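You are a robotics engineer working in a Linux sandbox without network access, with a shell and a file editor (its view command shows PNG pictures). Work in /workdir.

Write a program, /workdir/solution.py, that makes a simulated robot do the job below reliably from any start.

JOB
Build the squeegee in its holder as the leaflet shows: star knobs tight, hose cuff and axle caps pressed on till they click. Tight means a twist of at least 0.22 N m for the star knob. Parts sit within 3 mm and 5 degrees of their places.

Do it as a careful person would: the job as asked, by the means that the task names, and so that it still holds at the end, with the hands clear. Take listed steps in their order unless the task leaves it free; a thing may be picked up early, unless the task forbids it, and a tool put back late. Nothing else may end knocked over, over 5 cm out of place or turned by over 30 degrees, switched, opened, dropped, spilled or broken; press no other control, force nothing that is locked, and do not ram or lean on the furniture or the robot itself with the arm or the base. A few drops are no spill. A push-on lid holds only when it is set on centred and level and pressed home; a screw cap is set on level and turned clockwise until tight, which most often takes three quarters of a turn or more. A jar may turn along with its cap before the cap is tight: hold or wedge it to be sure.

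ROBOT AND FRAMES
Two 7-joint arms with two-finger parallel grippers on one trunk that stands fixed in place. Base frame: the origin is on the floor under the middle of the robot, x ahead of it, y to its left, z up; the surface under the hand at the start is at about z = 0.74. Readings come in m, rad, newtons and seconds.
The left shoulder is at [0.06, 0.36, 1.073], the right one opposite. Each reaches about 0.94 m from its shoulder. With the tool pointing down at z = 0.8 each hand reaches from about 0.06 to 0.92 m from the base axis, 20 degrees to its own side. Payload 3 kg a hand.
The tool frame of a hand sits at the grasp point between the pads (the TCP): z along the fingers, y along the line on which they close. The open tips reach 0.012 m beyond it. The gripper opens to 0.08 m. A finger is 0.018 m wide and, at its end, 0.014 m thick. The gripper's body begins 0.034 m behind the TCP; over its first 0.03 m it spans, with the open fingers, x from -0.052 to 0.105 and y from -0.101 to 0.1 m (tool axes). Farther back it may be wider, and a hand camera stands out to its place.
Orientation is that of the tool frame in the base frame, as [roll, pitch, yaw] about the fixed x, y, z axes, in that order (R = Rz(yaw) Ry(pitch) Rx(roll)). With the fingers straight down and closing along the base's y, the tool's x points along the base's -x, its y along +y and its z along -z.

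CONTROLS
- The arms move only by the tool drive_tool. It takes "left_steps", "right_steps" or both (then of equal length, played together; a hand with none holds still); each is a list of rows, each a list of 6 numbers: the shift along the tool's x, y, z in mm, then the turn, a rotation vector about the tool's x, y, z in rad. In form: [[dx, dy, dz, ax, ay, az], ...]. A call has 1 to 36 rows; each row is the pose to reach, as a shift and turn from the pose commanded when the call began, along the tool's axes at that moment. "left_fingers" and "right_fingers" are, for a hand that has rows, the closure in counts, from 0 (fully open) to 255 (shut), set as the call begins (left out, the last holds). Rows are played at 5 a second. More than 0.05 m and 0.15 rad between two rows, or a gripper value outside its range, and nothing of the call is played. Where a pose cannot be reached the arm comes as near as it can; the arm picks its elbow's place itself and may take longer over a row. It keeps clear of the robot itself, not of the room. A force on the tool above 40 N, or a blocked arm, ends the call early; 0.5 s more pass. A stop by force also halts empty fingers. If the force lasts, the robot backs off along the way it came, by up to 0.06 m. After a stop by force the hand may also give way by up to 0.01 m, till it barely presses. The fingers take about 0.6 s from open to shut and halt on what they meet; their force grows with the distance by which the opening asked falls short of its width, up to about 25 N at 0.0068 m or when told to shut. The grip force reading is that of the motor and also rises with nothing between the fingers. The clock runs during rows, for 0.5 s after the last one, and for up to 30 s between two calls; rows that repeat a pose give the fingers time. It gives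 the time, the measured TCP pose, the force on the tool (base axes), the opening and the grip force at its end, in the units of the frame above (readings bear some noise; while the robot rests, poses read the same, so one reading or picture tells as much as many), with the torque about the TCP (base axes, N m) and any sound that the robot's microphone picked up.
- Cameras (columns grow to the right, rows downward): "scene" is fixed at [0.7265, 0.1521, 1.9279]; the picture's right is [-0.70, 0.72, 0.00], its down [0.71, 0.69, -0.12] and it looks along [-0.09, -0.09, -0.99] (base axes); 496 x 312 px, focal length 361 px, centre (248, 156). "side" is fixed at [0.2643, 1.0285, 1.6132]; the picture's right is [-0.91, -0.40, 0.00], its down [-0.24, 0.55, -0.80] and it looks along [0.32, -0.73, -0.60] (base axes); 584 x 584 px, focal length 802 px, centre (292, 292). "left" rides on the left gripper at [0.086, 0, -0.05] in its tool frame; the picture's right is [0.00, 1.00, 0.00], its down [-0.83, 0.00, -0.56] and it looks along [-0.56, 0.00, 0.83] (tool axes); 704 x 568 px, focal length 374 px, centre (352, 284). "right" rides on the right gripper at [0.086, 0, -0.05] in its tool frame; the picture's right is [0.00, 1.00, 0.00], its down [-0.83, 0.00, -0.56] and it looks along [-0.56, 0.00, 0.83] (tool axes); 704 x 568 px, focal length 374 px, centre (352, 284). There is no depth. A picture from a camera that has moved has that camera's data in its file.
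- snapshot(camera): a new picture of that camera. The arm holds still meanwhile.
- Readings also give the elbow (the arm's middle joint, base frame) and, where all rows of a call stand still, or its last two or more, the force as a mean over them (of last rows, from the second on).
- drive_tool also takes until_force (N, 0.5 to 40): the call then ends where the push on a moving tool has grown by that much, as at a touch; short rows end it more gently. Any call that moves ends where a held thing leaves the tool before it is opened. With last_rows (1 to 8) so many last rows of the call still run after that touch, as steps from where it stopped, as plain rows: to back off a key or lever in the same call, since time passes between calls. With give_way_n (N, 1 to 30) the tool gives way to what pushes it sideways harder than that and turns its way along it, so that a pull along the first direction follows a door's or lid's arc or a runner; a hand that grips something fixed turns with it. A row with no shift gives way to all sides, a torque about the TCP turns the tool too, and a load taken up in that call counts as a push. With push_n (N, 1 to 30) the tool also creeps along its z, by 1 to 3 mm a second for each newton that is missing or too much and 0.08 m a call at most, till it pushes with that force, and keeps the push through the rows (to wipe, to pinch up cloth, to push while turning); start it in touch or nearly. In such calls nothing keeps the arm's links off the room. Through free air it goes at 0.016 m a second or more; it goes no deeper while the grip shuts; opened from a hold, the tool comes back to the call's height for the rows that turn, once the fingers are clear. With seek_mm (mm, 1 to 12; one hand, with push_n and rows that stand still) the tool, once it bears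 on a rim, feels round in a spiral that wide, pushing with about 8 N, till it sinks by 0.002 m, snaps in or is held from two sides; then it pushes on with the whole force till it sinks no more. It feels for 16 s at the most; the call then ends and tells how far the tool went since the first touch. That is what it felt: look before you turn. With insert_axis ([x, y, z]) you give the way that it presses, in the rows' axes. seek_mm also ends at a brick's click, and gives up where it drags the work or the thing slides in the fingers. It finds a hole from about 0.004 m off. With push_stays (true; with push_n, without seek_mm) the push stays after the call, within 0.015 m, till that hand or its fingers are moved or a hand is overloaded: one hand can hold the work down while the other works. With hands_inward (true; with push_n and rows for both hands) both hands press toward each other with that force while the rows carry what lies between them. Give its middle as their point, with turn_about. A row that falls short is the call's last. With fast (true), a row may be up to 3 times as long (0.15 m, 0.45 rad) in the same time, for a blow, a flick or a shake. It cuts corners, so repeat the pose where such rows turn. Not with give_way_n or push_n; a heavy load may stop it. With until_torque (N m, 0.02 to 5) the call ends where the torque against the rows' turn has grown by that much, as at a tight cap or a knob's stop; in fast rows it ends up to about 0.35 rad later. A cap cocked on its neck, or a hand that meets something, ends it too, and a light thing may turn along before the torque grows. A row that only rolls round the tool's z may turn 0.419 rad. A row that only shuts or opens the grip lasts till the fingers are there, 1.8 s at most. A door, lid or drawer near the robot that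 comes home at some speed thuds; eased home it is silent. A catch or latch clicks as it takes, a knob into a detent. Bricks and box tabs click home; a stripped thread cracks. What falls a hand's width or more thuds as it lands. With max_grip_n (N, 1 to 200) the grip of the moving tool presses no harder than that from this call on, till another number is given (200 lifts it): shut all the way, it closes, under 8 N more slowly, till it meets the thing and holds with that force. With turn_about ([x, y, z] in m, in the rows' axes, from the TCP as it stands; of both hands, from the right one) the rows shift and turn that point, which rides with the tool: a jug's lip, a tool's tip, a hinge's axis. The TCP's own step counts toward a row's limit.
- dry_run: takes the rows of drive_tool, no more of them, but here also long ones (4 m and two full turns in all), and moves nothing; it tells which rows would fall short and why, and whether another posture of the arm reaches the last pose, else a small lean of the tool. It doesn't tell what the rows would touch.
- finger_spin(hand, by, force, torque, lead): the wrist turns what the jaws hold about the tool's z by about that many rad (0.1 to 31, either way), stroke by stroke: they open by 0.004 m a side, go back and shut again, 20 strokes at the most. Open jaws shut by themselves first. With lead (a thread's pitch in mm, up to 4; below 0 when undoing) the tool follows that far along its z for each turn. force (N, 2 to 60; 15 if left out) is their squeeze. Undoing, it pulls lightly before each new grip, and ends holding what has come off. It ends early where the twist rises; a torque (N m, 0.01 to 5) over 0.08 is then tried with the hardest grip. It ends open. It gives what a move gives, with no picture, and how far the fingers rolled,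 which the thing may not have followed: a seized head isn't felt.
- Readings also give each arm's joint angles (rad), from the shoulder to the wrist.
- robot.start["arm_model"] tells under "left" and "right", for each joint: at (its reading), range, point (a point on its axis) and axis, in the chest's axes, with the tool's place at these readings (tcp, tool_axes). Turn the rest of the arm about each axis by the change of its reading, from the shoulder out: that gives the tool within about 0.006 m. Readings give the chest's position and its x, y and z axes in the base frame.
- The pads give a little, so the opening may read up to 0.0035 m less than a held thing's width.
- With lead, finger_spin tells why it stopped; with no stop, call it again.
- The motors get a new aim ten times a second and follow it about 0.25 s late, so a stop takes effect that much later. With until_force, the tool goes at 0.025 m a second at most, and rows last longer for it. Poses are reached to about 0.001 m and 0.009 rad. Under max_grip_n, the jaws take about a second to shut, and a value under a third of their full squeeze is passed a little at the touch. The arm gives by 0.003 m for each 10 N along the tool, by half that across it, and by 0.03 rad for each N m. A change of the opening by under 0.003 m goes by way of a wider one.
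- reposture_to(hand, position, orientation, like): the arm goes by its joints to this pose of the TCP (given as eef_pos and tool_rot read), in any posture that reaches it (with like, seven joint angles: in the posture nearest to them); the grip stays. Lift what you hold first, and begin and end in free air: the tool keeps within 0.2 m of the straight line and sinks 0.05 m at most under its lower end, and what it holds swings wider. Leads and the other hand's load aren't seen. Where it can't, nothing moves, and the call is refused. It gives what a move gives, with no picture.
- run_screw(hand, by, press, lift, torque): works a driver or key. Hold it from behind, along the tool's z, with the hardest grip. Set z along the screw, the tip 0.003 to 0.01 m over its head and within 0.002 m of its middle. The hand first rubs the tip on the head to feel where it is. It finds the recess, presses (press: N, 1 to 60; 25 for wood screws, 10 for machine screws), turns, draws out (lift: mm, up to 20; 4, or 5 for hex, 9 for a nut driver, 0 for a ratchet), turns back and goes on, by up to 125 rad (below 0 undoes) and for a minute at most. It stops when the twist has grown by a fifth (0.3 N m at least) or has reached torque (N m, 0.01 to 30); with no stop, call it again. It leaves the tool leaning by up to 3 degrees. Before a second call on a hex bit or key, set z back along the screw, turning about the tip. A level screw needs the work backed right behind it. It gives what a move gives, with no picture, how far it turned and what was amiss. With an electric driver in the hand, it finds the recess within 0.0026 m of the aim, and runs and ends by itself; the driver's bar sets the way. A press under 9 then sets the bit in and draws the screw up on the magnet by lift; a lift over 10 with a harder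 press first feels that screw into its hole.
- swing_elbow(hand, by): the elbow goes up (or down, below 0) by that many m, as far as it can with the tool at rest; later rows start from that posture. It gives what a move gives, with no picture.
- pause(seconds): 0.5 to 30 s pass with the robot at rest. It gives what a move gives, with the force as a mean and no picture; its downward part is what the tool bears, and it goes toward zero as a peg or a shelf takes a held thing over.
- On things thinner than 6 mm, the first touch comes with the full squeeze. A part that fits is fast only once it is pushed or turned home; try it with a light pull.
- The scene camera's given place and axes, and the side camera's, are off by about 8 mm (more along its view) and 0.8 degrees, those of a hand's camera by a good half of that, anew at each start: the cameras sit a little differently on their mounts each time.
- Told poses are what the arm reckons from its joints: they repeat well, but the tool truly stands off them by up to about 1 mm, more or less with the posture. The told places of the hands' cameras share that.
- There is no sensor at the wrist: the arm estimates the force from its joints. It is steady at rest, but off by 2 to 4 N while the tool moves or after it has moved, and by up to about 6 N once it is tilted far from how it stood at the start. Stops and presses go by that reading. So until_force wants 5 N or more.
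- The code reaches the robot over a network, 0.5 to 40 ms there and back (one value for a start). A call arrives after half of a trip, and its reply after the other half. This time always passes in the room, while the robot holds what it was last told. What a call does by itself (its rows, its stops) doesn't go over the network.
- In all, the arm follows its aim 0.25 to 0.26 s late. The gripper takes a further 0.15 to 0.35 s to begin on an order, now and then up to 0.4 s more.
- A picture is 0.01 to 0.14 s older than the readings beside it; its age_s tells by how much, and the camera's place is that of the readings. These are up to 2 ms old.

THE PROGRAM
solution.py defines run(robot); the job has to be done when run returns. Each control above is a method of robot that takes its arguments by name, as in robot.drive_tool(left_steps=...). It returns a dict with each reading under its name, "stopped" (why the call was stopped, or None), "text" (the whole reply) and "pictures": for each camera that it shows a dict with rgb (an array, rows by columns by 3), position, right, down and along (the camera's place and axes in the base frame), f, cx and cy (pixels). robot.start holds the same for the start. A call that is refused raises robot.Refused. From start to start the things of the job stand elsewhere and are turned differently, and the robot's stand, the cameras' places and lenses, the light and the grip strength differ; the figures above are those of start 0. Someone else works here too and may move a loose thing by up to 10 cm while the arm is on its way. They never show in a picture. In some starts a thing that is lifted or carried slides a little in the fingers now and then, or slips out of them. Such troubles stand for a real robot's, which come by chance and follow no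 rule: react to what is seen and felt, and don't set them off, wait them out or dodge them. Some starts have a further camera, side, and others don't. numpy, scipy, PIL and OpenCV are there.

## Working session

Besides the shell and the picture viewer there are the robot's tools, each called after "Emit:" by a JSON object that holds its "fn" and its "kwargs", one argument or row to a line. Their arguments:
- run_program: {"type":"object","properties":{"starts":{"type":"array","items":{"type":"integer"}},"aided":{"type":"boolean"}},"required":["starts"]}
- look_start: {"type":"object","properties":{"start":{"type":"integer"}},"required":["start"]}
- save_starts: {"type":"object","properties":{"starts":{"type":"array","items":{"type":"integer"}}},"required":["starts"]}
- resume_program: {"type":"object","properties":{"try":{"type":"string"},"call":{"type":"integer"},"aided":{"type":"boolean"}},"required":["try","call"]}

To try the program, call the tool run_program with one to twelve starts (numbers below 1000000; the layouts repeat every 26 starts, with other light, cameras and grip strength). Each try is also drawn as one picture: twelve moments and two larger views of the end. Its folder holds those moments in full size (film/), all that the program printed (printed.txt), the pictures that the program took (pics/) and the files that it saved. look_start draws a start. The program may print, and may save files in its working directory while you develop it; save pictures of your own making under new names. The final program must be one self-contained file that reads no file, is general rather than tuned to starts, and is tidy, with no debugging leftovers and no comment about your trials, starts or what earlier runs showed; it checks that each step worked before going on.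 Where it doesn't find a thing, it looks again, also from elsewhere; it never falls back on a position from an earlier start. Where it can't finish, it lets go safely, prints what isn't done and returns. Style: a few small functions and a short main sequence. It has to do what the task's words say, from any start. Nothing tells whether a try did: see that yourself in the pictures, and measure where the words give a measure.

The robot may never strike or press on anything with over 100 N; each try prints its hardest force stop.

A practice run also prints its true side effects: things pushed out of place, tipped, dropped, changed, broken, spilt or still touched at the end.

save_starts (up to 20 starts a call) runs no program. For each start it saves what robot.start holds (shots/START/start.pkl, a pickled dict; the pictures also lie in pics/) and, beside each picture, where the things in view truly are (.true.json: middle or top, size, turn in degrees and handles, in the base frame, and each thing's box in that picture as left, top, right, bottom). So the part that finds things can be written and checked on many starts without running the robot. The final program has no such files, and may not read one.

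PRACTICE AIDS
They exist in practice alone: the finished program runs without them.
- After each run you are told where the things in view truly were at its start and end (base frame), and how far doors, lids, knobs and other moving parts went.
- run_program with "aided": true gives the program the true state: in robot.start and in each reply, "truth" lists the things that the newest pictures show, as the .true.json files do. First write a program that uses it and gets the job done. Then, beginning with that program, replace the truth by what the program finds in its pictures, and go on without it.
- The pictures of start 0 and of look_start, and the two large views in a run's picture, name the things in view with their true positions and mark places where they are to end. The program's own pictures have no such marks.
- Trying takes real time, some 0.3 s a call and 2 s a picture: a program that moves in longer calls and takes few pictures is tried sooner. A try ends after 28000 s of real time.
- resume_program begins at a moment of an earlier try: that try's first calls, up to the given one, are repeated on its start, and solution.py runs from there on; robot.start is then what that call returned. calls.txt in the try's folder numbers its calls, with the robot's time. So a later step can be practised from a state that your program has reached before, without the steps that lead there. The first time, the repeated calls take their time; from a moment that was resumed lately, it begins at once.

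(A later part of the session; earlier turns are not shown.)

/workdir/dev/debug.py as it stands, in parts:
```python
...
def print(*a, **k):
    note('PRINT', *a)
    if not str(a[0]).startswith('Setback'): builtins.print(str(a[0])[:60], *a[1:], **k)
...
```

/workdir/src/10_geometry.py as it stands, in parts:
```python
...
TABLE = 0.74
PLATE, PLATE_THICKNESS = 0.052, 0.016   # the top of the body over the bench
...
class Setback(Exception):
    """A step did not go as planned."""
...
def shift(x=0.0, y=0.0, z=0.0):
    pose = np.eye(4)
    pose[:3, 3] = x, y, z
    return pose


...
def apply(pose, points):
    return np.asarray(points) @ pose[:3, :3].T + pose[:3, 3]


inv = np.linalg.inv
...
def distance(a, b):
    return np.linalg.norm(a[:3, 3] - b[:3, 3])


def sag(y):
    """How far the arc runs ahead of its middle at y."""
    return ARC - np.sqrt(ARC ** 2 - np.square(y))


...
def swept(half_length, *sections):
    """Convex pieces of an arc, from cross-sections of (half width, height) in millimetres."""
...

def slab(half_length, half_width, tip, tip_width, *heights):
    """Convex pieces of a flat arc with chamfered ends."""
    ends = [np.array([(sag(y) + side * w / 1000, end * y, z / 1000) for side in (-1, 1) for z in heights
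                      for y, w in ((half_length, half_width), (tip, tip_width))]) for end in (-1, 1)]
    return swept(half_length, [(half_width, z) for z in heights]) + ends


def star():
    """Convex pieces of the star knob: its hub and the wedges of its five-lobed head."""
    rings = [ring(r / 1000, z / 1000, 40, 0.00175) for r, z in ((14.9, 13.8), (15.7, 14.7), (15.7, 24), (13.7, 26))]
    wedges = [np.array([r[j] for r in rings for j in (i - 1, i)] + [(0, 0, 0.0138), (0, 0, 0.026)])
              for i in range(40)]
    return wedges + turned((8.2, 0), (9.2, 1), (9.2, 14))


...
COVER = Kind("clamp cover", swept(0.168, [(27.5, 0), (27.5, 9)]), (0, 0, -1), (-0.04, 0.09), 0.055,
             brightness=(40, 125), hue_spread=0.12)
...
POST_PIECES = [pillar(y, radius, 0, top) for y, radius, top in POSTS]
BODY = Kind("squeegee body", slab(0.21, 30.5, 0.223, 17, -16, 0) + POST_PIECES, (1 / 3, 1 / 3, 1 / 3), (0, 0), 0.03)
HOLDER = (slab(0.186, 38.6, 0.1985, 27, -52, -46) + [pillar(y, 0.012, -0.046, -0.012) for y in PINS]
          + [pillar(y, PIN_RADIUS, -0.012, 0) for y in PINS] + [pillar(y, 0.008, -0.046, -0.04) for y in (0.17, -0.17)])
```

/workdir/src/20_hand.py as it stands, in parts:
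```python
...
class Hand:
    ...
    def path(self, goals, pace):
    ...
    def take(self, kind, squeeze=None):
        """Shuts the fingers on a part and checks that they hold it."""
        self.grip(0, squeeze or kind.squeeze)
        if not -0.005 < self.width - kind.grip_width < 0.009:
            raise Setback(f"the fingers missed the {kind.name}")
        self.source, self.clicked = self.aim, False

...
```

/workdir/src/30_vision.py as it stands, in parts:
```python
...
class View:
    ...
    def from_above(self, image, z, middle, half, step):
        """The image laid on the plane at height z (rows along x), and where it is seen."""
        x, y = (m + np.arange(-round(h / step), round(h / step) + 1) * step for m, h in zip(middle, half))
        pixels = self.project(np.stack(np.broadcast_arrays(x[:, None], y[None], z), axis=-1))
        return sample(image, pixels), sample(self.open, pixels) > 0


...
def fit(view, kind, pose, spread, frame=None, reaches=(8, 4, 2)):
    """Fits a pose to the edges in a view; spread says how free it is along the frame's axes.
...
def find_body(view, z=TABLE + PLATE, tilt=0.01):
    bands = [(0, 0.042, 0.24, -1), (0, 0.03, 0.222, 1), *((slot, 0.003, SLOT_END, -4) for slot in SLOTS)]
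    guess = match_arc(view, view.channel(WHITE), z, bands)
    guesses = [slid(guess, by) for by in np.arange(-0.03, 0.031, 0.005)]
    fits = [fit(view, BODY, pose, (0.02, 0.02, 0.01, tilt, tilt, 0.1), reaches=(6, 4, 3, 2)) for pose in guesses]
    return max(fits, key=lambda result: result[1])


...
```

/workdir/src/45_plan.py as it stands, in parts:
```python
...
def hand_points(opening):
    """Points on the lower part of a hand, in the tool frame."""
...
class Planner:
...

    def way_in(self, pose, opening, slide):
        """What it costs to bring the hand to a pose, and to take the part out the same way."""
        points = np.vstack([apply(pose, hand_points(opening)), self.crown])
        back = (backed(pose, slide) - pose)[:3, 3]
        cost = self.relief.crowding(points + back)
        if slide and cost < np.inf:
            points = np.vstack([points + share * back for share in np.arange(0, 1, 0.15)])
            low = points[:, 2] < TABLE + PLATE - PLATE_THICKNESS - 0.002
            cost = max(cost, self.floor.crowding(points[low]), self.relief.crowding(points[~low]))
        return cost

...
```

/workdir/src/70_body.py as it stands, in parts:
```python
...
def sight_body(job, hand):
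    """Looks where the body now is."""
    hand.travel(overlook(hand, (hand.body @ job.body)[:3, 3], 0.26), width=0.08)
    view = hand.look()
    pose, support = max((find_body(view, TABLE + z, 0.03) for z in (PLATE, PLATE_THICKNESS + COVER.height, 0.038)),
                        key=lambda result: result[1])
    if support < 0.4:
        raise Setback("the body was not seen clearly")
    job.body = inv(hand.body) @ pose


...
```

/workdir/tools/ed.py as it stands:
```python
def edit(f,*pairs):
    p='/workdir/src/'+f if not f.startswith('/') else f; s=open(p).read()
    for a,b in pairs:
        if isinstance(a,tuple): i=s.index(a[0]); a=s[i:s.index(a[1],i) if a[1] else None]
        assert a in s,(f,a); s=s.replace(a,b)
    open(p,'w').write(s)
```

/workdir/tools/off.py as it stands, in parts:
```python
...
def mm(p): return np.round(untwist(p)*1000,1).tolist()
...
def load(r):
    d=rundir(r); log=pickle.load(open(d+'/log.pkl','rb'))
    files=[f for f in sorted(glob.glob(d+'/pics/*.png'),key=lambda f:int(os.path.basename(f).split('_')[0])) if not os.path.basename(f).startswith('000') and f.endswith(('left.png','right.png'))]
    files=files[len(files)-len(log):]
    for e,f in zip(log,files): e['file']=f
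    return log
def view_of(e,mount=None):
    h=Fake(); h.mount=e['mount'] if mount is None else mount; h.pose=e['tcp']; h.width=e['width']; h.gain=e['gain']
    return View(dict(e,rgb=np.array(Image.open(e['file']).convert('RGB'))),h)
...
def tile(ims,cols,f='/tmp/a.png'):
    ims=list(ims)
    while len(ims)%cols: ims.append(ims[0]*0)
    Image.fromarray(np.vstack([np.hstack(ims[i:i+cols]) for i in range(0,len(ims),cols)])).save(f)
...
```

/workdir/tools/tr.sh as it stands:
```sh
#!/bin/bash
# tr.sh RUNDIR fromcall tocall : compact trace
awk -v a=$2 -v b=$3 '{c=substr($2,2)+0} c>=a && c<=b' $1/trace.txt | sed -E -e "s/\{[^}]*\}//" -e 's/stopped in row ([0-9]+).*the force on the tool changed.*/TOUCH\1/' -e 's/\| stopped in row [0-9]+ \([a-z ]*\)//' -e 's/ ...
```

```bash
cd /workdir && tools/tr.sh runs/026_start81 70 112; python3 tools/off.py runs/026_start81 3 0.62 21 22 23 24 25 26
```

```text
c70 v20 l travel>go 22 w>0.0800  p [0.664 0.06 0.9462] miss [0.5 -0.0 0.5 1.5 6.0 3.6] F [-0.8 0.3 -1.5] w 0.0796 0.2 
c71 v21 SIGHT [-79.3 -41.2 -26.3 10.8 0.4 99.4]
c71 v21 PLAN axle cap out [0.8669 0.309 ] 0.34 left lean 0.20 put 0.0 0 0
c72 v21 l travel>go 15 w>0.0380  p [0.8649 0.3097 0.8008] miss [-1.6 1.2 0.3 2.7 3.6 4.6] F [0.0 1.7 -0.4] w 0.0384 0.1 
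c73 v21 l trim>go 3 w>0.0380  p [0.8667 0.3082 0.8007] miss [0.2 -0.3 0.2 1.9 4.2 4.6] F [0.1 1.8 -0.7] w 0.0384 0.0 
c74 v21 l approach>trim 2   p [0.8668 0.3086 0.8003] miss [0.4 -0.2 -0.1 1.2 -3.4 1.0] F [-0.5 0.5 -1.2] w 0.0384 0.0 
c75 v22 PLAN axle cap out [0.8671 0.3096] 0.42 left lean 0.30 put 0.0 0 0
c76 v22 l travel>go 11 w>0.0380  p [0.8667 0.3085 0.7732] miss [0.2 -0.5 -0.2 2.3 2.6 -3.4] F [-0.3 0.6 -0.8] w 0.0384 0.0 
c77 v22 l trim>go 3 w>0.0380  p [0.8667 0.3085 0.7734] miss [0.2 -0.5 -0.0 2.3 2.6 -3.4] F [-0.3 0.6 -0.7] w 0.0384 0.0 
c78 v22 l approach>trim 2   p [0.8665 0.309 0.7732] miss [0.1 -0.4 -0.3 -3.5 0.5 3.4] F [0.1 0.3 -0.3] w 0.0384 0.1 
c78 v22 GRASP axle cap cost 0.12 play 16 slide 0
c79 v22 l grasp>feel 6   p [0.8671 0.3093 0.7563] miss [0.6 0.3 0.1 -1.1 0.2 -0.7] F [-0.2 1.7 0.1] w 0.0384 0.1 
c80 v22 l take>grip 1 w>0.0000  p [0.8733 0.3028 0.7572] miss [6.8 -6.2 1.0 -5.8 -17.2 4.2] F [28.2 -8.8 -2.9] w 0.0194 43.1 
c81 v22 l carry>go 19   p [0.8733 0.3026 0.7595] miss [189.6 -247.1 -4.6 -10.7 -15.1 589.9] F [2.5 0.8 -0.7] w 0.0188 43.1 
c81 v22 PRINT Setback: the left hand was stopped: stopped in row 2 (left hand): the force on the tool passed its limit at 40 N (the readings are from after the stop); the commanded pose is now the mea
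c82 v22 l put_back>feel 4   p [0.8728 0.3027 0.7691] miss [-0.5 0.1 -0.4 1.0 4.2 -0.8] F [-0.7 -0.5 -0.3] w 0.0186 42.7 
c83 v22 l put_back>feel 34   p [0.8725 0.3031 0.8996] miss [-0.8 0.5 -0.4 1.0 4.2 -0.8] F [-0.6 0.5 -0.2] w 0.0186 43.1 
c84 v22 l travel>go 9   p [0.8656 0.3097 0.7759] miss [-0.9 0.7 -0.3 -0.4 1.1 -2.3] F [0.3 0.4 -0.5] w 0.0186 43.1 
c85 v22 l put_back>feel 8   p [0.8658 0.3098 0.7628] miss [0.2 0.1 6.1 -0.0 0.0 -0.0] F [0.2 1.7 0.9] w 0.0186 43.2  TOUCH7
c86 v22 l put_back>feel 3   p [0.8664 0.3094 0.763] miss [0.8 -0.3 6.3 -0.0 0.0 -0.0] F [-0.2 1.0 -0.2] w 0.0186 42.6  TOUCH3
c87 v22 l let_go>grip 1 w>0.0266  p [0.8663 0.3094 0.763] miss [-0.1 0.0 0.0 -0.0 -0.0 -0.0] F [-0.4 1.1 0.0] w 0.0268 0.1 
c88 v22 l let_go>go 4   p [0.8667 0.3095 0.8127] miss [0.3 0.1 -0.3 -0.0 0.0 -0.0] F [-0.5 0.2 0.2] w 0.0268 0.1 
c89 v22 l travel>go 15 w>0.0800  p [0.8042 0.3097 0.94] miss [-0.1 0.7 -0.4 -1.5 -1.0 -0.6] F [-0.6 0.5 0.7] w 0.0796 0.1 
c90 v23 PLAN axle cap out [0.8728 0.3167] 0.25 left lean 0.20 put 0.0 0 0
c90 v23 PLAN axle cap out [0.8728 0.3167] 0.25 left lean 0.20 put 0.0 0 0
c91 v23 l travel>go 12 w>0.0380  p [0.8724 0.3164 0.8] miss [0.1 -0.1 -0.6 -3.0 -1.8 1.7] F [-0.8 1.3 -0.3] w 0.038 0.0 
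c92 v23 l trim>go 3 w>0.0380  p [0.8724 0.3165 0.8002] miss [0.1 0.0 -0.4 -3.0 -1.8 1.7] F [-1.0 1.3 -0.3] w 0.038 0.0 
c93 v24 PLAN axle cap out [0.8724 0.3161] 0.25 left lean 0.20 put 0.0 0 0
c94 v24 l travel>go 10 w>0.0380  p [0.8719 0.3164 0.7727] miss [0.0 0.6 -0.1 -1.7 -2.1 -1.2] F [-1.0 -0.3 0.8] w 0.038 0.1 
c95 v24 l trim>go 3 w>0.0380  p [0.8719 0.3164 0.7727] miss [0.0 0.6 -0.1 -1.7 -2.1 -0.2] F [-1.2 -0.7 1.0] w 0.038 0.1 
c96 v24 l approach>trim 2   p [0.8724 0.3152 0.7723] miss [0.6 -0.1 -0.7 -3.5 -4.2 -0.3] F [-1.3 -0.2 0.3] w 0.038 0.0 
c96 v24 GRASP axle cap cost 0.05 play 16 slide 0
c97 v24 l grasp>feel 6   p [0.8722 0.316 0.7623] miss [0.3 0.2 6.7 -1.7 -2.1 -0.2] F [-1.4 1.4 -0.2] w 0.038 0.0  TOUCH6
c98 v24 l grasp>feel 3   p [0.8722 0.3157 0.7623] miss [0.3 -0.1 6.7 -1.7 -2.1 -0.2] F [-3.4 0.7 1.5] w 0.038 0.1  TOUCH2
c99 v24 l grasp>grip 1 w>0.0380  p [0.8723 0.3157 0.7623] miss [0.1 0.0 0.0 -0.0 0.0 -0.0] F [-2.1 1.2 0.0] w 0.038 0.0 
c99 v24 PRINT Setback: the fingers struck something by the axle cap.
c100 v24 l let_go>grip 1 w>0.0460  p [0.8723 0.3157 0.7624] miss [0.1 0.0 0.1 -0.0 0.0 -0.0] F [-1.9 1.4 -0.2] w 0.046 0.0 
c101 v24 l let_go>go 4   p [0.8719 0.3161 0.8122] miss [-0.3 0.4 -0.1 -0.0 0.0 -0.0] F [-0.1 0.5 -0.5] w 0.046 0.0 
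c102 v24 l travel>go 12 w>0.0800  p [0.8101 0.3165 0.9406] miss [-0.1 -0.2 0.2 1.5 2.0 0.6] F [-1.5 0.8 0.5] w 0.08 0.0 
c103 v25 PLAN axle cap out [0.8727 0.3168] 0.43 left lean 0.40 put 0.0 0 0
c103 v25 PLAN axle cap out [0.8727 0.3168] 0.43 left lean 0.40 put 0.0 0 0
c104 v25 l travel>go 10 w>0.0380  p [0.8715 0.3162 0.8015] miss [-0.1 -0.1 -0.1 3.1 1.3 -4.3] F [-0.5 0.3 0.2] w 0.0384 0.1 
c105 v25 l trim>go 3 w>0.0380  p [0.8714 0.3162 0.8017] miss [-0.2 -0.1 0.1 3.1 1.3 -4.3] F [-0.2 0.3 0.2] w 0.0384 0.1 
c106 v25 l approach>trim 2   p [0.8714 0.3162 0.8017] miss [-0.4 -0.3 0.3 -3.4 -1.5 1.0] F [0.3 0.5 -0.2] w 0.0384 0.0 
c107 v26 PLAN axle cap out [0.8724 0.3161] 0.45 left lean 0.40 put 0.0 0 0
c108 v26 l travel>go 11 w>0.0380  p [0.8708 0.315 0.7738] miss [-0.6 -0.5 -0.0 -2.9 -1.7 -4.3] F [-0.7 1.1 -0.9] w 0.0384 0.1 
c109 v26 l trim>go 3 w>0.0380  p [0.8708 0.3151 0.7739] miss [-0.6 -0.4 0.1 -3.9 0.0 -4.3] F [-0.4 1.0 -0.9] w 0.0384 0.0 
c110 v26 l approach>trim 2   p [0.8715 0.3152 0.7739] miss [-0.5 -0.7 0.1 0.3 4.9 0.3] F [-0.3 2.0 -1.0] w 0.0384 0.0 
c110 v26 GRASP axle cap cost 0.05 play 16 slide 0
c111 v26 l grasp>feel 6   p [0.8722 0.3148 0.7596] miss [0.8 -0.7 3.0 -2.8 -1.7 -1.3] F [-1.0 1.1 -0.1] w 0.0384 0.5  TOUCH6
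c112 v26 l grasp>feel 2   p [0.8725 0.3156 0.7593] miss [1.1 0.1 2.7 2.8 -1.8 0.7] F [2.3 -0.3 2.4] w 0.0388 1.0 
```

View /tmp/a.png

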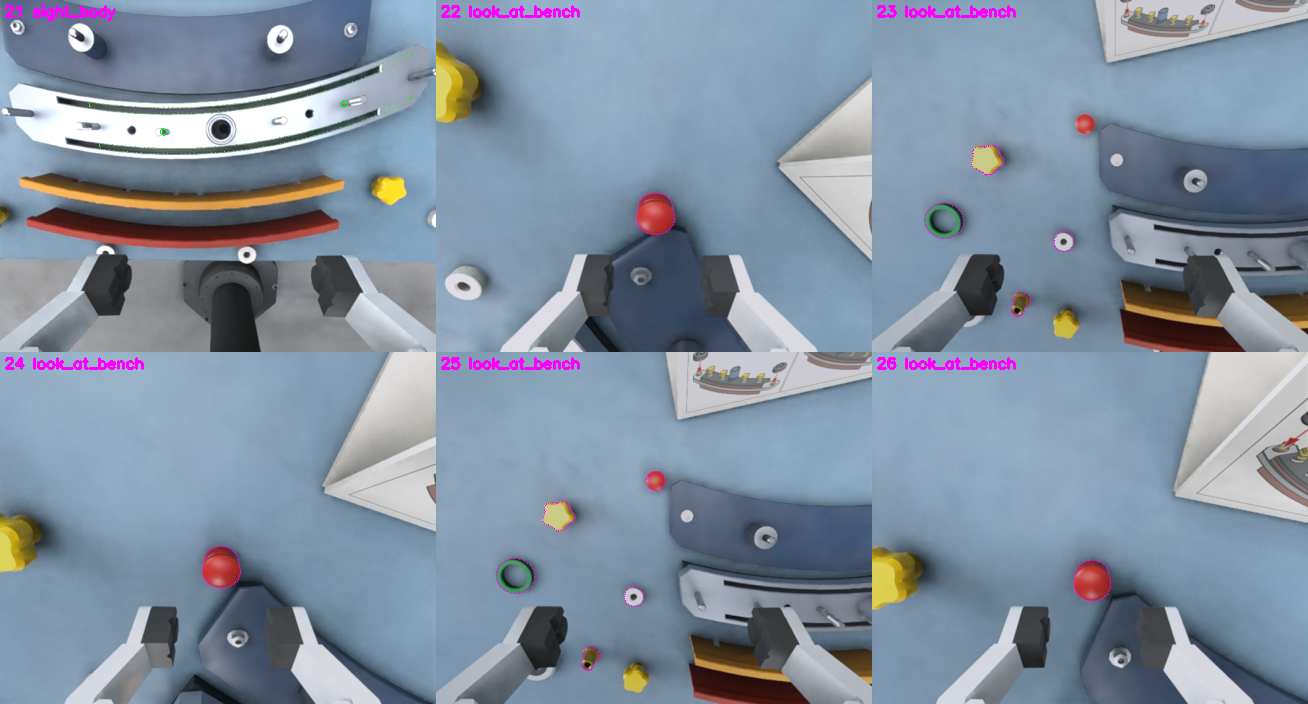

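```bash
cd /workdir && cat > /tmp/g.py <<'E'
import sys; sys.path.insert(0,'/workdir/tools')
from off import *
ims=[]
for d,i,y in (('81',23,.19),('81',26,.19),('81',21,-.19),('81',22,.19),('66',23,.19),('66',23,-.19)):
    e=load('/workdir/runs/026_start'+d)[i]; v=view_of(e); b=e['body']
    mid=apply(b,[sag(y),y,0])[:2]; step=.0003
    plan,_=v.from_above(v.rgb,TABLE+.006,mid,(.066,.066),step); im=np.clip(plan*1.3,0,255).astype(np.uint8).copy()
    for p in HOLDER[:20]:
        q=(apply(b,p)[:,:2]-mid+.066)/step; cv2.polylines(im,[cv2.convexHull(q[:,::-1].astype(np.int32))],True,(255,0,255),1)
    ims.append(im[::-1,::-1])
tile(ims,3)
E
python3 /tmp/g.py
```

```text
(no output)
```

View /tmp/a.png

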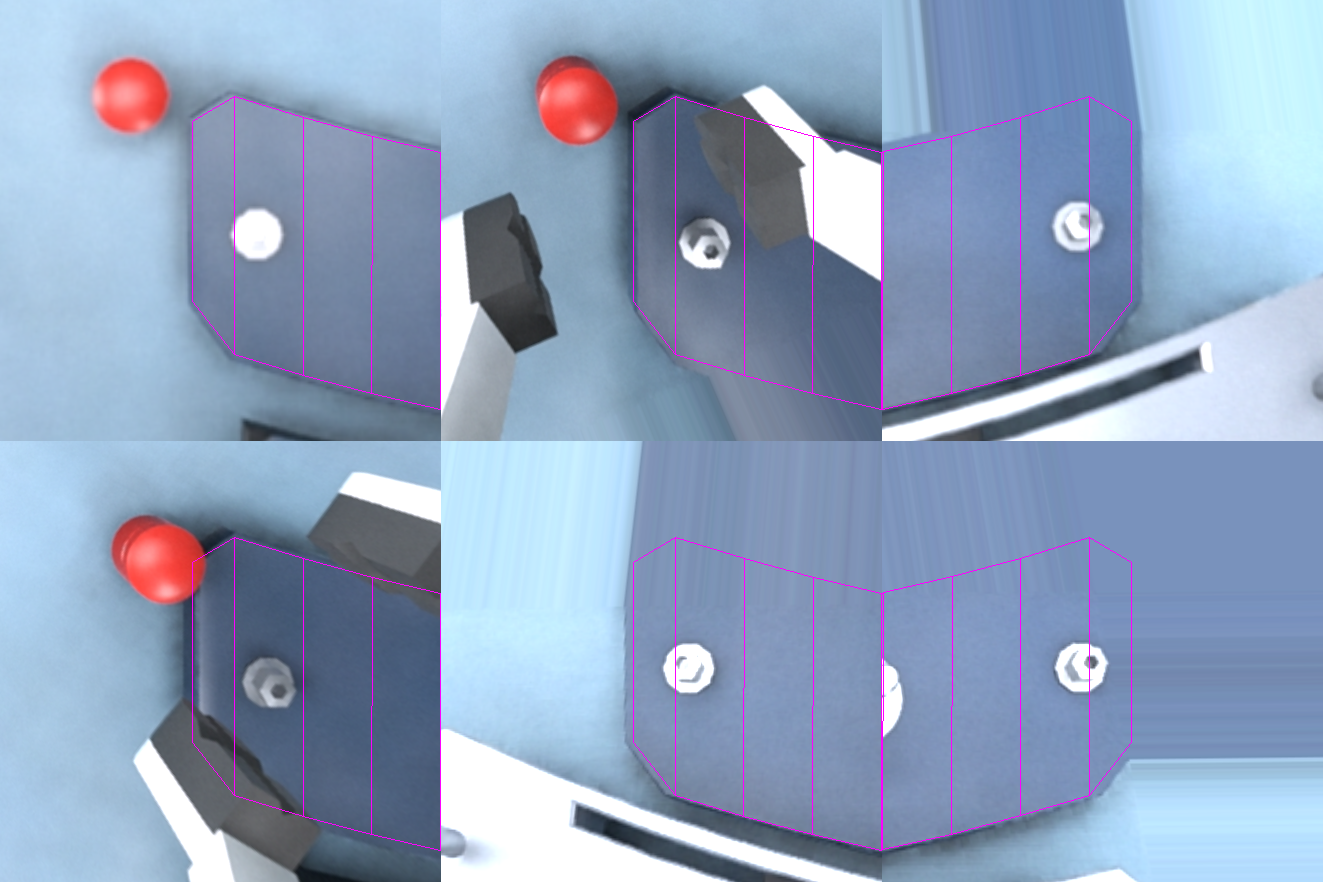

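```bash
cd /workdir && grep -h 'PRINT Setback' runs/026_start{60,63,51,84,54,59,69}/trace.txt | cut -c1-160; c=$(grep 'struck something by the thick' runs/026_start60/trace.txt | sed -E 's/.* c([0-9]+) .*/\1/'); tools/tr.sh runs/026_start60 $((c-10)) $((c+1));  c=$(grep 'body did not go home' runs/026_start60/trace.txt | sed -E 's/.* c([0-9]+) .*/\1/'); tools/tr.sh runs/026_start60 $((c-11)) $((c+8)) | grep -v 'fit body'; cat tools/plans.py
```

```text
[247 c116 v26 382] PRINT Setback: the body did not go home.
[433 c203 v44 656] PRINT Setback: the fingers struck something by the thick washer.
[1270 c541 v54 3163] PRINT Setback: the right hand was stopped: stopped in row 11 (right hand): the held thing left the tool; the commanded pose is now the meas
[368 c177 v41 651] PRINT Setback: a thick washer is not where it was.
[171 c69 v22 296] PRINT Setback: the notched rubber strip is not where it was.
[248 c102 v29 393] PRINT Setback: the left hand was stopped: stopped in row 10 (left hand): the held thing left the tool; the commanded pose is now the measured
c193 v43 l trim>go 3 w>0.0380  p [0.82 0.2036 0.8023] miss [0.4 0.2 0.5 3.5 2.2 -9.0] F [1.4 -0.9 0.5] w 0.0384 0.0 
c194 v43 l approach>trim 2   p [0.8206 0.203 0.8019] miss [1.3 -0.2 0.6 0.4 -1.4 -2.4] F [0.8 -0.7 0.7] w 0.0384 0.0 
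c195 v44 PLAN thick washer  [0.831  0.1631] 2.22 left lean 0.80 put 0.0 0 0
c196 v44 l travel>go 11 w>0.0380  p [0.8151 0.2022 0.767] miss [0.8 0.4 0.2 1.9 -1.9 -7.5] F [1.0 -0.5 1.0] w 0.0384 0.0 
c197 v44 l trim>go 3 w>0.0380  p [0.8152 0.2022 0.7672] miss [0.9 0.4 0.4 1.9 -1.9 -7.5] F [0.9 -0.7 0.9] w 0.0384 0.0 
c198 v44 l approach>trim 2   p [0.8142 0.2016 0.7673] miss [-0.1 -0.2 0.5 -3.3 5.1 1.8] F [1.0 -0.7 1.0] w 0.0384 0.1 
c198 v44 GRASP thick washer cost 1.42 play 14 slide 0.04
c199 v44 l grasp>feel 4   p [0.8143 0.2015 0.7568] miss [-0.0 -0.3 -0.0 -3.3 5.1 1.8] F [-0.7 0.5 1.0] w 0.0384 0.1 
c200 v44 l grasp>feel 11   p [0.828 0.1709 0.7569] miss [-2.1 5.8 0.1 -3.3 5.1 1.8] F [0.9 0.3 1.5] w 0.0384 0.1 TOUCH11
c201 v44 l grasp>feel 3   p [0.8282 0.1708 0.7571] miss [-1.9 5.7 0.3 1.4 1.8 0.8] F [0.5 -0.3 0.7] w 0.0384 0.1 TOUCH3
c202 v44 l grasp>grip 1 w>0.0380  p [0.8281 0.171 0.757] miss [-0.1 0.2 -0.1 0.0 0.0 0.0] F [0.6 -0.5 0.7] w 0.0384 0.0 
c203 v44 l grasp>feel 11   p [0.8143 0.2015 0.7586] miss [-0.0 -0.3 0.5 0.5 1.4 0.8] F [-0.3 -0.2 0.1] w 0.0384 0.0 
c203 v44 PRINT Setback: the fingers struck something by the thick washer.
c204 v44 l let_go>grip 1 w>0.0464  p [0.8143 0.2014 0.7586] miss [-0.0 -0.4 0.5 0.5 1.4 0.8] F [0.0 -0.2 0.2] w 0.0463 0.2 
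c105 v24 r move_body>go 16   p [0.8051 -0.0505 0.8438] miss [0.6 -0.1 0.2 2.1 -3.5 1.7] F [0.5 -1.8 -8.4] w 0.0307 40.1 
c107 v25 r trim>go 3   p [0.8049 -0.0505 0.8364] miss [0.4 0.1 0.6 -0.5 -3.8 -1.2] F [0.5 -2.8 -9.5] w 0.0307 40.2 
c108 v25 r move_body>trim 2   p [0.8046 -0.0505 0.836] miss [0.5 0.2 0.8 -1.0 -7.6 -2.4] F [1.3 -2.2 -10.6] w 0.0307 40.1 
c109 v25 r lower>feel 12   p [0.8046 -0.0515 0.8273] miss [0.5 -0.8 12.6 -1.0 -7.6 -0.4] F [-0.3 -3.5 -10.7] w 0.0307 40.1 TOUCH7
c110 v25 r lower>feel 8   p [0.8046 -0.0517 0.8272] miss [0.5 -1.0 12.5 4.1 2.3 -2.2] F [1.9 -5.9 -7.1] w 0.0307 39.8 TOUCH3
c111 v25 r lower>seek 2   p [0.8046 -0.0531 0.8142] miss [0.0 -1.4 -13.0 8.9 -12.0 -10.6] F [6.2 -1.3 -6.5] w 0.0307 40.6 the right tool went since the first touch: [-0.0005 -0.0015 -0.0128] : it sank
c112 v25 r lower>feel 2   p [0.8046 -0.0531 0.8142] miss [0.0 0.0 -0.5 -0.0 0.0 -0.0] F [5.8 -1.5 -5.7] w 0.0307 39.6 
c113 v25 r let_go>grip 1 w>0.0387  p [0.8046 -0.0532 0.8144] miss [0.0 -0.1 -0.3 -0.0 0.0 -0.0] F [1.2 -3.0 -0.2] w 0.0389 0.0 
c114 v25 r let_go>go 4   p [0.8045 -0.0527 0.8648] miss [-0.1 0.4 0.1 -0.0 0.0 -0.0] F [2.0 -1.6 -0.3] w 0.0389 0.1 
c115 v25 r travel>go 20 w>0.0800  p [0.7428 -0.0492 0.9719] miss [0.3 0.2 -0.5 -3.3 0.0 -3.4] F [2.0 -1.5 0.4] w 0.0799 0.1 
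c116 v26 SIGHT [-0.7 -5.6 -0.4 37.0 6.2 6.8]
c116 v26 PRINT Setback: the body did not go home.
c117 v26 r travel>go 5 w>0.0800  p [0.7422 -0.0541 0.9722] miss [0.4 0.9 0.2 -3.3 0.0 -3.4] F [1.6 -1.7 0.0] w 0.0799 0.0 
c118 v27 SIGHT [-0.8 -1.0 -0.8 0.8 0.1 1.9]
c118 v27 STEP 0 plain rubber strip
c118 v27 MARK before 0 plain rubber strip 118
c119 v27 r travel>go 7 w>0.0800  p [0.6164 -0.0499 1.0] miss [-0.2 -0.9 -0.4 1.5 2.0 5.6] F [0.0 -2.9 -0.8] w 0.0799 0.1 
c121 v28 r travel>go 19 w>0.0800  p [0.5924 -0.1574 0.8584] miss [-0.2 -0.7 -0.4 0.4 -3.6 -0.4] F [-0.4 -1.6 0.6] w 0.0799 0.1 
c123 v29 r pick_arc>go 4 w>0.0220  p [0.5938 -0.1571 0.8174] miss [-0.2 -1.0 0.3 -1.8 -1.8 6.0] F [0.1 -3.6 -0.8] w 0.0226 0.0 
c124 v29 r pick_arc>feel 8   p [0.594 -0.1554 0.7915] miss [0.0 0.7 -0.6 -1.9 -0.6 -3.0] F [1.0 -1.2 -0.2] w 0.0226 0.0 
"""plans every round part of every layout offline"""
import sys,time; sys.path.insert(0,'/workdir/tools')
from surv import *
def job_of(L):
    job=Job.__new__(Job); job.built=[]; job.tried=[]; job.body=np.eye(4); f=f'/workdir/dev/layout_{L}.pkl'
    if os.path.exists(f):
        bodies,loose,job.leaflet=pickle.load(open(f,'rb')); job.loose=[Part(KINDS[n],p,s) for n,p,s in loose]
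    else:
        T=truth(L); c=[t for t in T if t['name']=='clamp cover'][0]['centre']
        bodies=[shift(.8546 if c[0]>.75 else .8046,round(c[1]/.05)*.05,TABLE+PLATE)]*2; job.leaflet=[]
        job.loose=[Part(KINDS[t['name']],shift(*t['centre'][:2],TABLE)@turn(z=np.radians(t.get('yaw') or 0))) for t in T if KINDS[t['name']] in ROUND]
    job.loose=[p for p in job.loose if p.kind in ROUND]+[Part(KINDS[t['name']],shift(*t['centre'][:2],TABLE)@turn(z=np.radians(t['yaw']+90))@shift(-.0122)) for t in truth(L) if KINDS[t['name']] in ARCS]
    job.hands=[H(n,b) for n,b in zip(('left','right'),bodies)]
    return job
def name(job,part):
    rel=np.round((inv(job.hands[0].body)@part.pose)[:2,3]*1000).astype(int); rel[0]-=sag(rel[1]/1000)*1000 if abs(rel[1])<300 else 0
    return f"{part.kind.name.split()[-1]}{rel.tolist()}"
def tell(job,part,p):
    if p.cost==np.inf: return name(job,part)+' inf'
    aside=(inv(p.pick.pose)@part.pose)[1,3]*1000
    return f"{name(job,part)} {p.cost:.1f} l{np.arccos(-p.hold[2,2]):.2f} o{(p.pick.opening-part.kind.grip_width)*1000:.0f} s{p.pick.slide} a{aside:.0f} pk{p.pick.cost:.1f} put{p.put.cost:.1f}"
OUT=[]
def fake_set_out(job,part,plan=None):
    plan=plan or plan_carry(job,job.hands,part); OUT.append('SO '+tell(job,part,plan) if plan.cost>1 else 'so')
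    if plan.cost==np.inf: job.loose.remove(part); return
    part.pose=plan.put.pose@inv(plan.hold)
G=make_room.__globals__; G['set_out']=fake_set_out
G['find_arc']=lambda job,hand,kind:[p for p in job.loose if p.kind is kind][0]
Job.use=lambda s,h:h
G['find_round']=lambda job,kinds:[p for p in job.loose if p.kind in kinds]
def fake_move(job,hand,goal):
    g=neck_grip(job,hand,goal); OUT.append(f'BODY y{abs(g[1,1]):.2f} l{np.arcsin(g[2,0]):.1f} to {mm(inv(hand.body)@goal)[:2]}'); job.body=inv(hand.body)@goal
G['move_body']=fake_move
def fake_rake(job,part):
    a,b=plan_rake(job,job.hands[int(part.pose[1,3]<0)],part); OUT.append(f'RAKE {np.round((a-part.pose)[:2,3]*1000)} l{np.arcsin(a[2,0]):.1f} {distance(a,b):.2f}'); part.pose=shift(-distance(a,b)+.007)@part.pose
G['rake']=fake_rake
if __name__=='__main__':
  for L in map(int,sys.argv[1:]):
    job=job_of(L); t0=time.time(); OUT.clear(); clear_body(job); is_home(job.body) or fake_move(job,job.beside_body(),job.hands[0].body); job.body=np.eye(4); job.loose=[p for p in job.loose if p.kind in ROUND]; OUT.append(f'[{time.time()-t0:.0f}s]')
    for step,kind,seat in STEPS:
        if kind in ROUND and any(p.kind is kind for p in job.loose):
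            try: part,plan=choose(job,kind,seat)
            except Exception as e: OUT.append(f'{kind.name} {type(e).__name__}'); job.built.append(Part(kind,seat)); continue
            if plan.cost>1.5: OUT.append(tell(job,part,plan))
            if part in job.loose: job.loose.remove(part)
        job.built.append(Part(kind,seat))
    print(L,f'{time.time()-t0:.0f}s',' | '.join(OUT),flush=True)
```

```bash
cd /workdir && cat > /tmp/g.py <<'E'
import sys; sys.path.insert(0,'/workdir/tools')
from off import *
for d in sorted(glob.glob('/workdir/runs/026_start*')):
    for i,e in enumerate(load(d)):
        if e['tag']!='sight_body': continue
        v=view_of(e); b=e['body']@shift(-.0007); out=[]
        for p,s in (max((find_body(v, TABLE + z, 0.03) for z in (PLATE, PLATE_THICKNESS + COVER.height, 0.038)),key=lambda r:r[1]), fit(v,BODY,b,(.002,.002,.002,.005,.005,.01),reaches=(4,3,2))):
            out+=[np.round(mm(inv(b)@p)).astype(int).tolist(),round(float(s),2)]
        print(d[-2:],i,*out)
E
python3 /tmp/g.py
```

```text
10 15 [0, -4, 0, 33, 8, 6] 0.66 [0, 0, 1, 0, 0, -1] 0.63
10 19 [0, -2, 0, 19, 2, 2] 0.67 [0, 1, 0, -2, 0, -1] 0.59
15 15 [0, 0, 0, 6, 2, 3] 0.61 [0, 0, 0, 3, 0, 2] 0.63
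t5 15 [0, 1, 0, -3, -6, -2] 0.67 [0, 1, 0, 2, -1, -1] 0.64
51 20 [-96, 39, -27, -4, -6, -68] 0.71 [1, -2, -1, -1, 0, 5] 0.07
51 22 [-96, 37, -28, 10, 4, -65] 0.73 [0, 2, -1, 0, 0, 4] 0.08
51 26 [0, -1, 0, 6, 0, 2] 0.73 [0, 0, 0, 2, 0, 1] 0.68
54 15 [-1, 0, 0, 1, 2, -1] 0.72 [-1, 0, 0, 0, 0, -1] 0.7
59 16 [0, -1, 0, 5, 2, 1] 0.7 [0, 0, -1, 1, 0, 0] 0.66
60 19 [-98, -38, -27, -12, -4, 65] 0.64 [1, 1, 0, 1, 0, -14] 0.1
60 22 [-97, -42, -26, 17, 2, 71] 0.64 [0, 1, 0, 1, 0, -7] 0.08
60 26 [-1, 0, -1, -9, -4, -1] 0.63 [-1, 0, 0, 1, -1, -2] 0.62
60 27 [-1, 0, -1, -5, -1, 1] 0.62 [-1, 0, 0, 0, 0, -2] 0.58
63 19 [-95, -40, -26, 2, -1, 49] 0.66 [1, 2, 0, 1, 0, -10] 0.08
63 23 [-95, -38, -27, -14, 1, 46] 0.69 [0, 2, 0, 0, 0, -2] 0.07
63 27 [0, -1, 0, 7, 1, 0] 0.75 [0, 0, 0, 1, 0, 0] 0.71
66 23 [-83, 35, -27, 13, -2, -91] 0.7 [2, -1, -4, 0, 0, 1] 0.08
66 25 [-83, 38, -26, -3, -5, -95] 0.72 [1, 2, 0, 1, 0, -5] 0.06
66 29 [0, -1, 0, 9, -1, 2] 0.68 [0, 0, 0, 1, 0, 1] 0.59
69 16 [0, 3, 1, 8, 0, -2] 0.68 [0, 0, 1, 1, 0, 2] 0.68
81 21 [-79, -42, -26, 13, -2, 100] 0.65 [0, 1, -2, -1, 0, 7] 0.05
81 28 [-80, -39, -27, -5, -4, 97] 0.69 [0, 1, -2, -1, 0, 8] 0.06
81 32 [0, -1, 0, 14, 0, 1] 0.65 [0, 0, 0, 3, 0, -1] 0.65
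84 15 [0, 0, 0, 3, 2, 0] 0.76 [0, 0, 0, 2, 1, 0] 0.74
```

```bash
cd /workdir && (python3 tools/plans.py $(seq 0 12) > /tmp/p0a.txt 2>&1 & python3 tools/plans.py $(seq 13 25) > /tmp/p0b.txt 2>&1; wait); cat /tmp/p0a.txt /tmp/p0b.txt | cut -c1-260; ls dev/layout_* | wc -l
```

```text
0 3s [2s]
1 3s [2s]
2 13s [3s] | so | washer[-39, -224] 1.5 l0.50 o14 s0.04 a0 pk1.0 put0.0 | wheel[6, 245] 2.4 l0.40 o8 s0.04 a0 pk1.8 put0.2
3 8s so | BODY y0.00 l-0.0 to [-79.2, -39.9] | so | so | BODY y0.00 l-0.0 to [0.0, 0.0] | [7s]
4 3s [2s]
5 2s [1s]
6 4s [3s]
7 7s SO knob[37, -254] 1.1 l0.70 o16 s0 a-0 pk0.4 put0.0 | [5s] | grid[-20, -219] 1.9 l0.80 o14 s0.04 a-0 pk1.1 put0.0
8 7s so | BODY y0.00 l-0.2 to [-96.2, -39.0] | so | so | BODY y0.00 l-0.2 to [0.8, 0.9] | [6s] | washer[-11, 212] 2.4 l0.90 o14 s0.04 a0 pk1.5 put0.0
9 2s [2s]
10 2s [1s]
11 11s BODY y0.00 l-0.1 to [-95.9, -40.2] | so | RAKE [27.  7.] l-0.2 0.06 | BODY y0.00 l-0.1 to [-0.0, 0.0] | [10s]
12 2s [1s] | knob[-146, -247] 1.5 l0.50 o16 s0 a-0 pk0.0 put1.0
13 3s [2s]
14 8s so | so | BODY y0.00 l0.2 to [-83.6, 40.2] | so | BODY y0.00 l0.2 to [0.0, 0.0] | [7s]
15 2s [2s]
16 3s SO cap[41, 245] 1.3 l0.90 o16 s0 a0 pk0.4 put0.0 | [2s]
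17 5s SO wheel[70, 137] 2.4 l0.24 o16 s0 a0 pk0.0 put0.0 | [4s]
18 3s [2s] | cap[32, -242] 2.3 l0.90 o14 s0.04 a0 pk1.4 put0.0
19 3s [2s]
20 2s [2s]
21 2s [2s]
22 4s [2s] | washer[-6, 221] 2.0 l0.80 o14 s0.04 a-0 pk1.2 put0.0
23 2s [1s] | knob[-13, 233] 1.7 l0.30 o14 s0.04 a0 pk1.3 put0.1
24 3s [2s] | knob[-36, -438] 1.9 l0.70 o16 s0 a-0 pk0.2 put1.0 | so
25 8s so | so | BODY y0.00 l0.4 to [-95.4, 39.7] | so | BODY y0.00 l0.4 to [0.0, 0.0] | [7s] | washer[-36, -221] 1.7 l0.50 o14 s0.04 a0 pk1.2 put0.0
24
```

```bash
cd /workdir && python3 - <<'E'
import sys; sys.path.insert(0,'tools')
from ed import edit
edit('10_geometry.py',(("def slab(","def star"),""),
 ("slab(0.21, 30.5, 0.223, 17, -16, 0) + POST_PIECES","swept(0.223, [(30.5, -16), (30.5, 0)]) + POST_PIECES"),
 ("slab(0.186, 38.6, 0.1985, 27, -52, -46)","swept(0.2, [(40, -52), (40, -46)])"),("for y in (0.17, -0.17)","for y in (0.181, -0.181)"))
edit('45_plan.py',(("    def way_in(","        back = "),'''    def way_in(self, pose, opening, slide):
        """What it costs to bring the hand to a pose, to shut it, and to take the part out the same way."""
        points = np.vstack([apply(pose, hand_points(opening)), apply(pose, hand_points(self.width)), self.crown])
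'''))
edit('70_body.py',(("    pose, support = max((find_body(view, TABLE","    job.body = inv(hand.body) @ pose"),'''    pose, support = fit(view, BODY, hand.body, (0.002, 0.002, 0.002, 0.005, 0.005, 0.01), reaches=(4, 3, 2))
    if support < 0.45:
        pose, support = max((find_body(view, TABLE + z, 0.03) for z in (PLATE, PLATE_THICKNESS + COVER.height, 0.038)),
                            key=lambda result: result[1])
    if support < 0.4:
        raise Setback("the body was not seen clearly")
'''))
edit('20_hand.py',("""        if not -0.005 < self.width - kind.grip_width < 0.009:
""","""        if not -0.005 < self.width - kind.grip_width < 0.009 or distance(self.pose, self.aim) > 0.005:
"""))
E
(python3 tools/plans.py $(seq 0 12) > /tmp/p1a.txt 2>&1 & python3 tools/plans.py $(seq 13 25) > /tmp/p1b.txt 2>&1; wait); cat /tmp/p1a.txt /tmp/p1b.txt | cut -c1-260 | grep -v '\]$'
```

```text
2 20s [4s] | so | washer[-39, -224] 1.7 l0.50 o14 s0.04 a0 pk1.2 put0.0 | wheel[6, 245] 2.4 l0.40 o8 s0.04 a0 pk1.8 put0.2
6 7s [4s] | SO washer[29, -252] 1.5 l0.70 o8 s0 a-0 pk0.8 put0.0
11 19s BODY y0.00 l-0.1 to [-95.9, -40.2] | so | RAKE [27.  7.] l-0.2 0.06 | BODY y0.00 l-0.1 to [-0.0, 0.0] | [17s] | washer[-35, -232] 1.6 l0.40 o14 s0.04 a-0 pk1.2 put0.0
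12 3s [1s] | knob[-146, -247] 1.5 l0.50 o16 s0 a-0 pk0.0 put1.0
18 4s [3s] | cap[32, -242] 2.3 l0.90 o14 s0.04 a0 pk1.4 put0.0
22 5s [3s] | washer[-6, 221] 2.4 l0.90 o14 s0.04 a0 pk1.5 put0.0
23 2s [1s] | knob[-13, 233] 2.1 l0.40 o14 s0.04 a-0 pk1.6 put0.1
24 3s [1s] | knob[-36, -438] 1.9 l0.70 o16 s0 a-0 pk0.2 put1.0 | so | wheel[65, 311] 2.5 l0.70 o16 s0 a0 pk1.7 put0.1
25 11s so | so | BODY y0.00 l0.4 to [-95.4, 39.7] | so | BODY y0.00 l0.4 to [0.0, 0.0] | [9s] | washer[-36, -221] 2.0 l0.50 o14 s0.04 a0 pk1.5 put0.0
```

```bash
cd /workdir && cat /tmp/p1a.txt /tmp/p1b.txt | cut -c1-260 | grep -E '^(3|7|8|14|16|17) '; python3 tools/off.py runs/027_start84 3 0.6 2>&1 | tail -2; ls runs/027_start84/pics | head; cat /tmp/e.txt
```

```text
3 12s so | BODY y0.00 l-0.0 to [-79.2, -39.9] | SO cap[25, 209] 2.6 l0.80 o16 s0 a0 pk1.8 put0.0 | so | BODY y0.00 l-0.0 to [0.0, 0.0] | [11s]
7 13s so | so | BODY y0.00 l0.4 to [-95.2, 39.7] | so | so | BODY y0.00 l0.4 to [0.0, 0.0] | [12s]
8 8s so | BODY y0.00 l-0.2 to [-96.2, -39.0] | so | so | so | BODY y0.00 l-0.2 to [0.8, 0.9] | [8s]
14 14s so | so | BODY y0.00 l0.2 to [-83.6, 40.2] | so | BODY y0.00 l0.2 to [0.0, 0.0] | [13s]
16 5s so | so | BODY y0.00 l-0.1 to [-95.7, -39.9] | so | BODY y0.00 l-0.1 to [-0.1, 0.2] | [4s]
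17 5s SO wheel[70, 137] 2.4 l0.24 o16 s0 a0 pk0.0 put0.0 | [4s]
           ~~~~~~~~~~~~~~~^^^^^^^^^^^^^^^^^^^^^^^^^^^^^^^^^^^^^^^
ValueError: need at least one array to concatenate
277_left.json
277_left.png
282_left.json
282_left.png
284_left.json
284_left.png
286_left.json
286_left.png
288_left.json
288_left.png
hand = job.hands[0]; hand.aim = hand.pose; place = hand.body @ on_arc(0.135)
def knob():
    t = [x for x in hand.robot.snapshot(camera='left')['truth'] if x['name'] == 'star knob' and np.hypot(*(np.array(x['centre'][:2]) - place[:2, 3])) < .02]
    return t[0] if t else {}
note('FULL', knob())
axis = shift(*place[:3, 3]); base = hand.aim
hand.play([base] * 6, 0); off = (inv(hand.pose) @ axis)[:3, 3]; note('OFF', off)
hand.play([base] * 5, 0.045)
def at(a): return axis @ turn(z=-a) @ inv(axis) @ base
for stroke in range(4):
    hand.play([hand.aim] * 6, 0)
    for a in np.arange(0, 1.26, 0.4 if stroke == 0 else 0.1):
        hand.play(hand.path([at(a)], 0.02) + [at(a)] * 2); k = knob()
        note('TORQUE', stroke, '%.2f' % a, k.get('yaw'), k.get('centre'), hand.read('ft_torque').tolist(), hand.read('ft_force').tolist(), 'heard' in hand.readings['text'])
    hand.play([hand.aim] * 4, 0.045); note('OPEN', hand.read('ft_torque').tolist(), knob().get('yaw')); base = raised(base, -0.0002 * (stroke < 2)); hand.go(at(0))
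```

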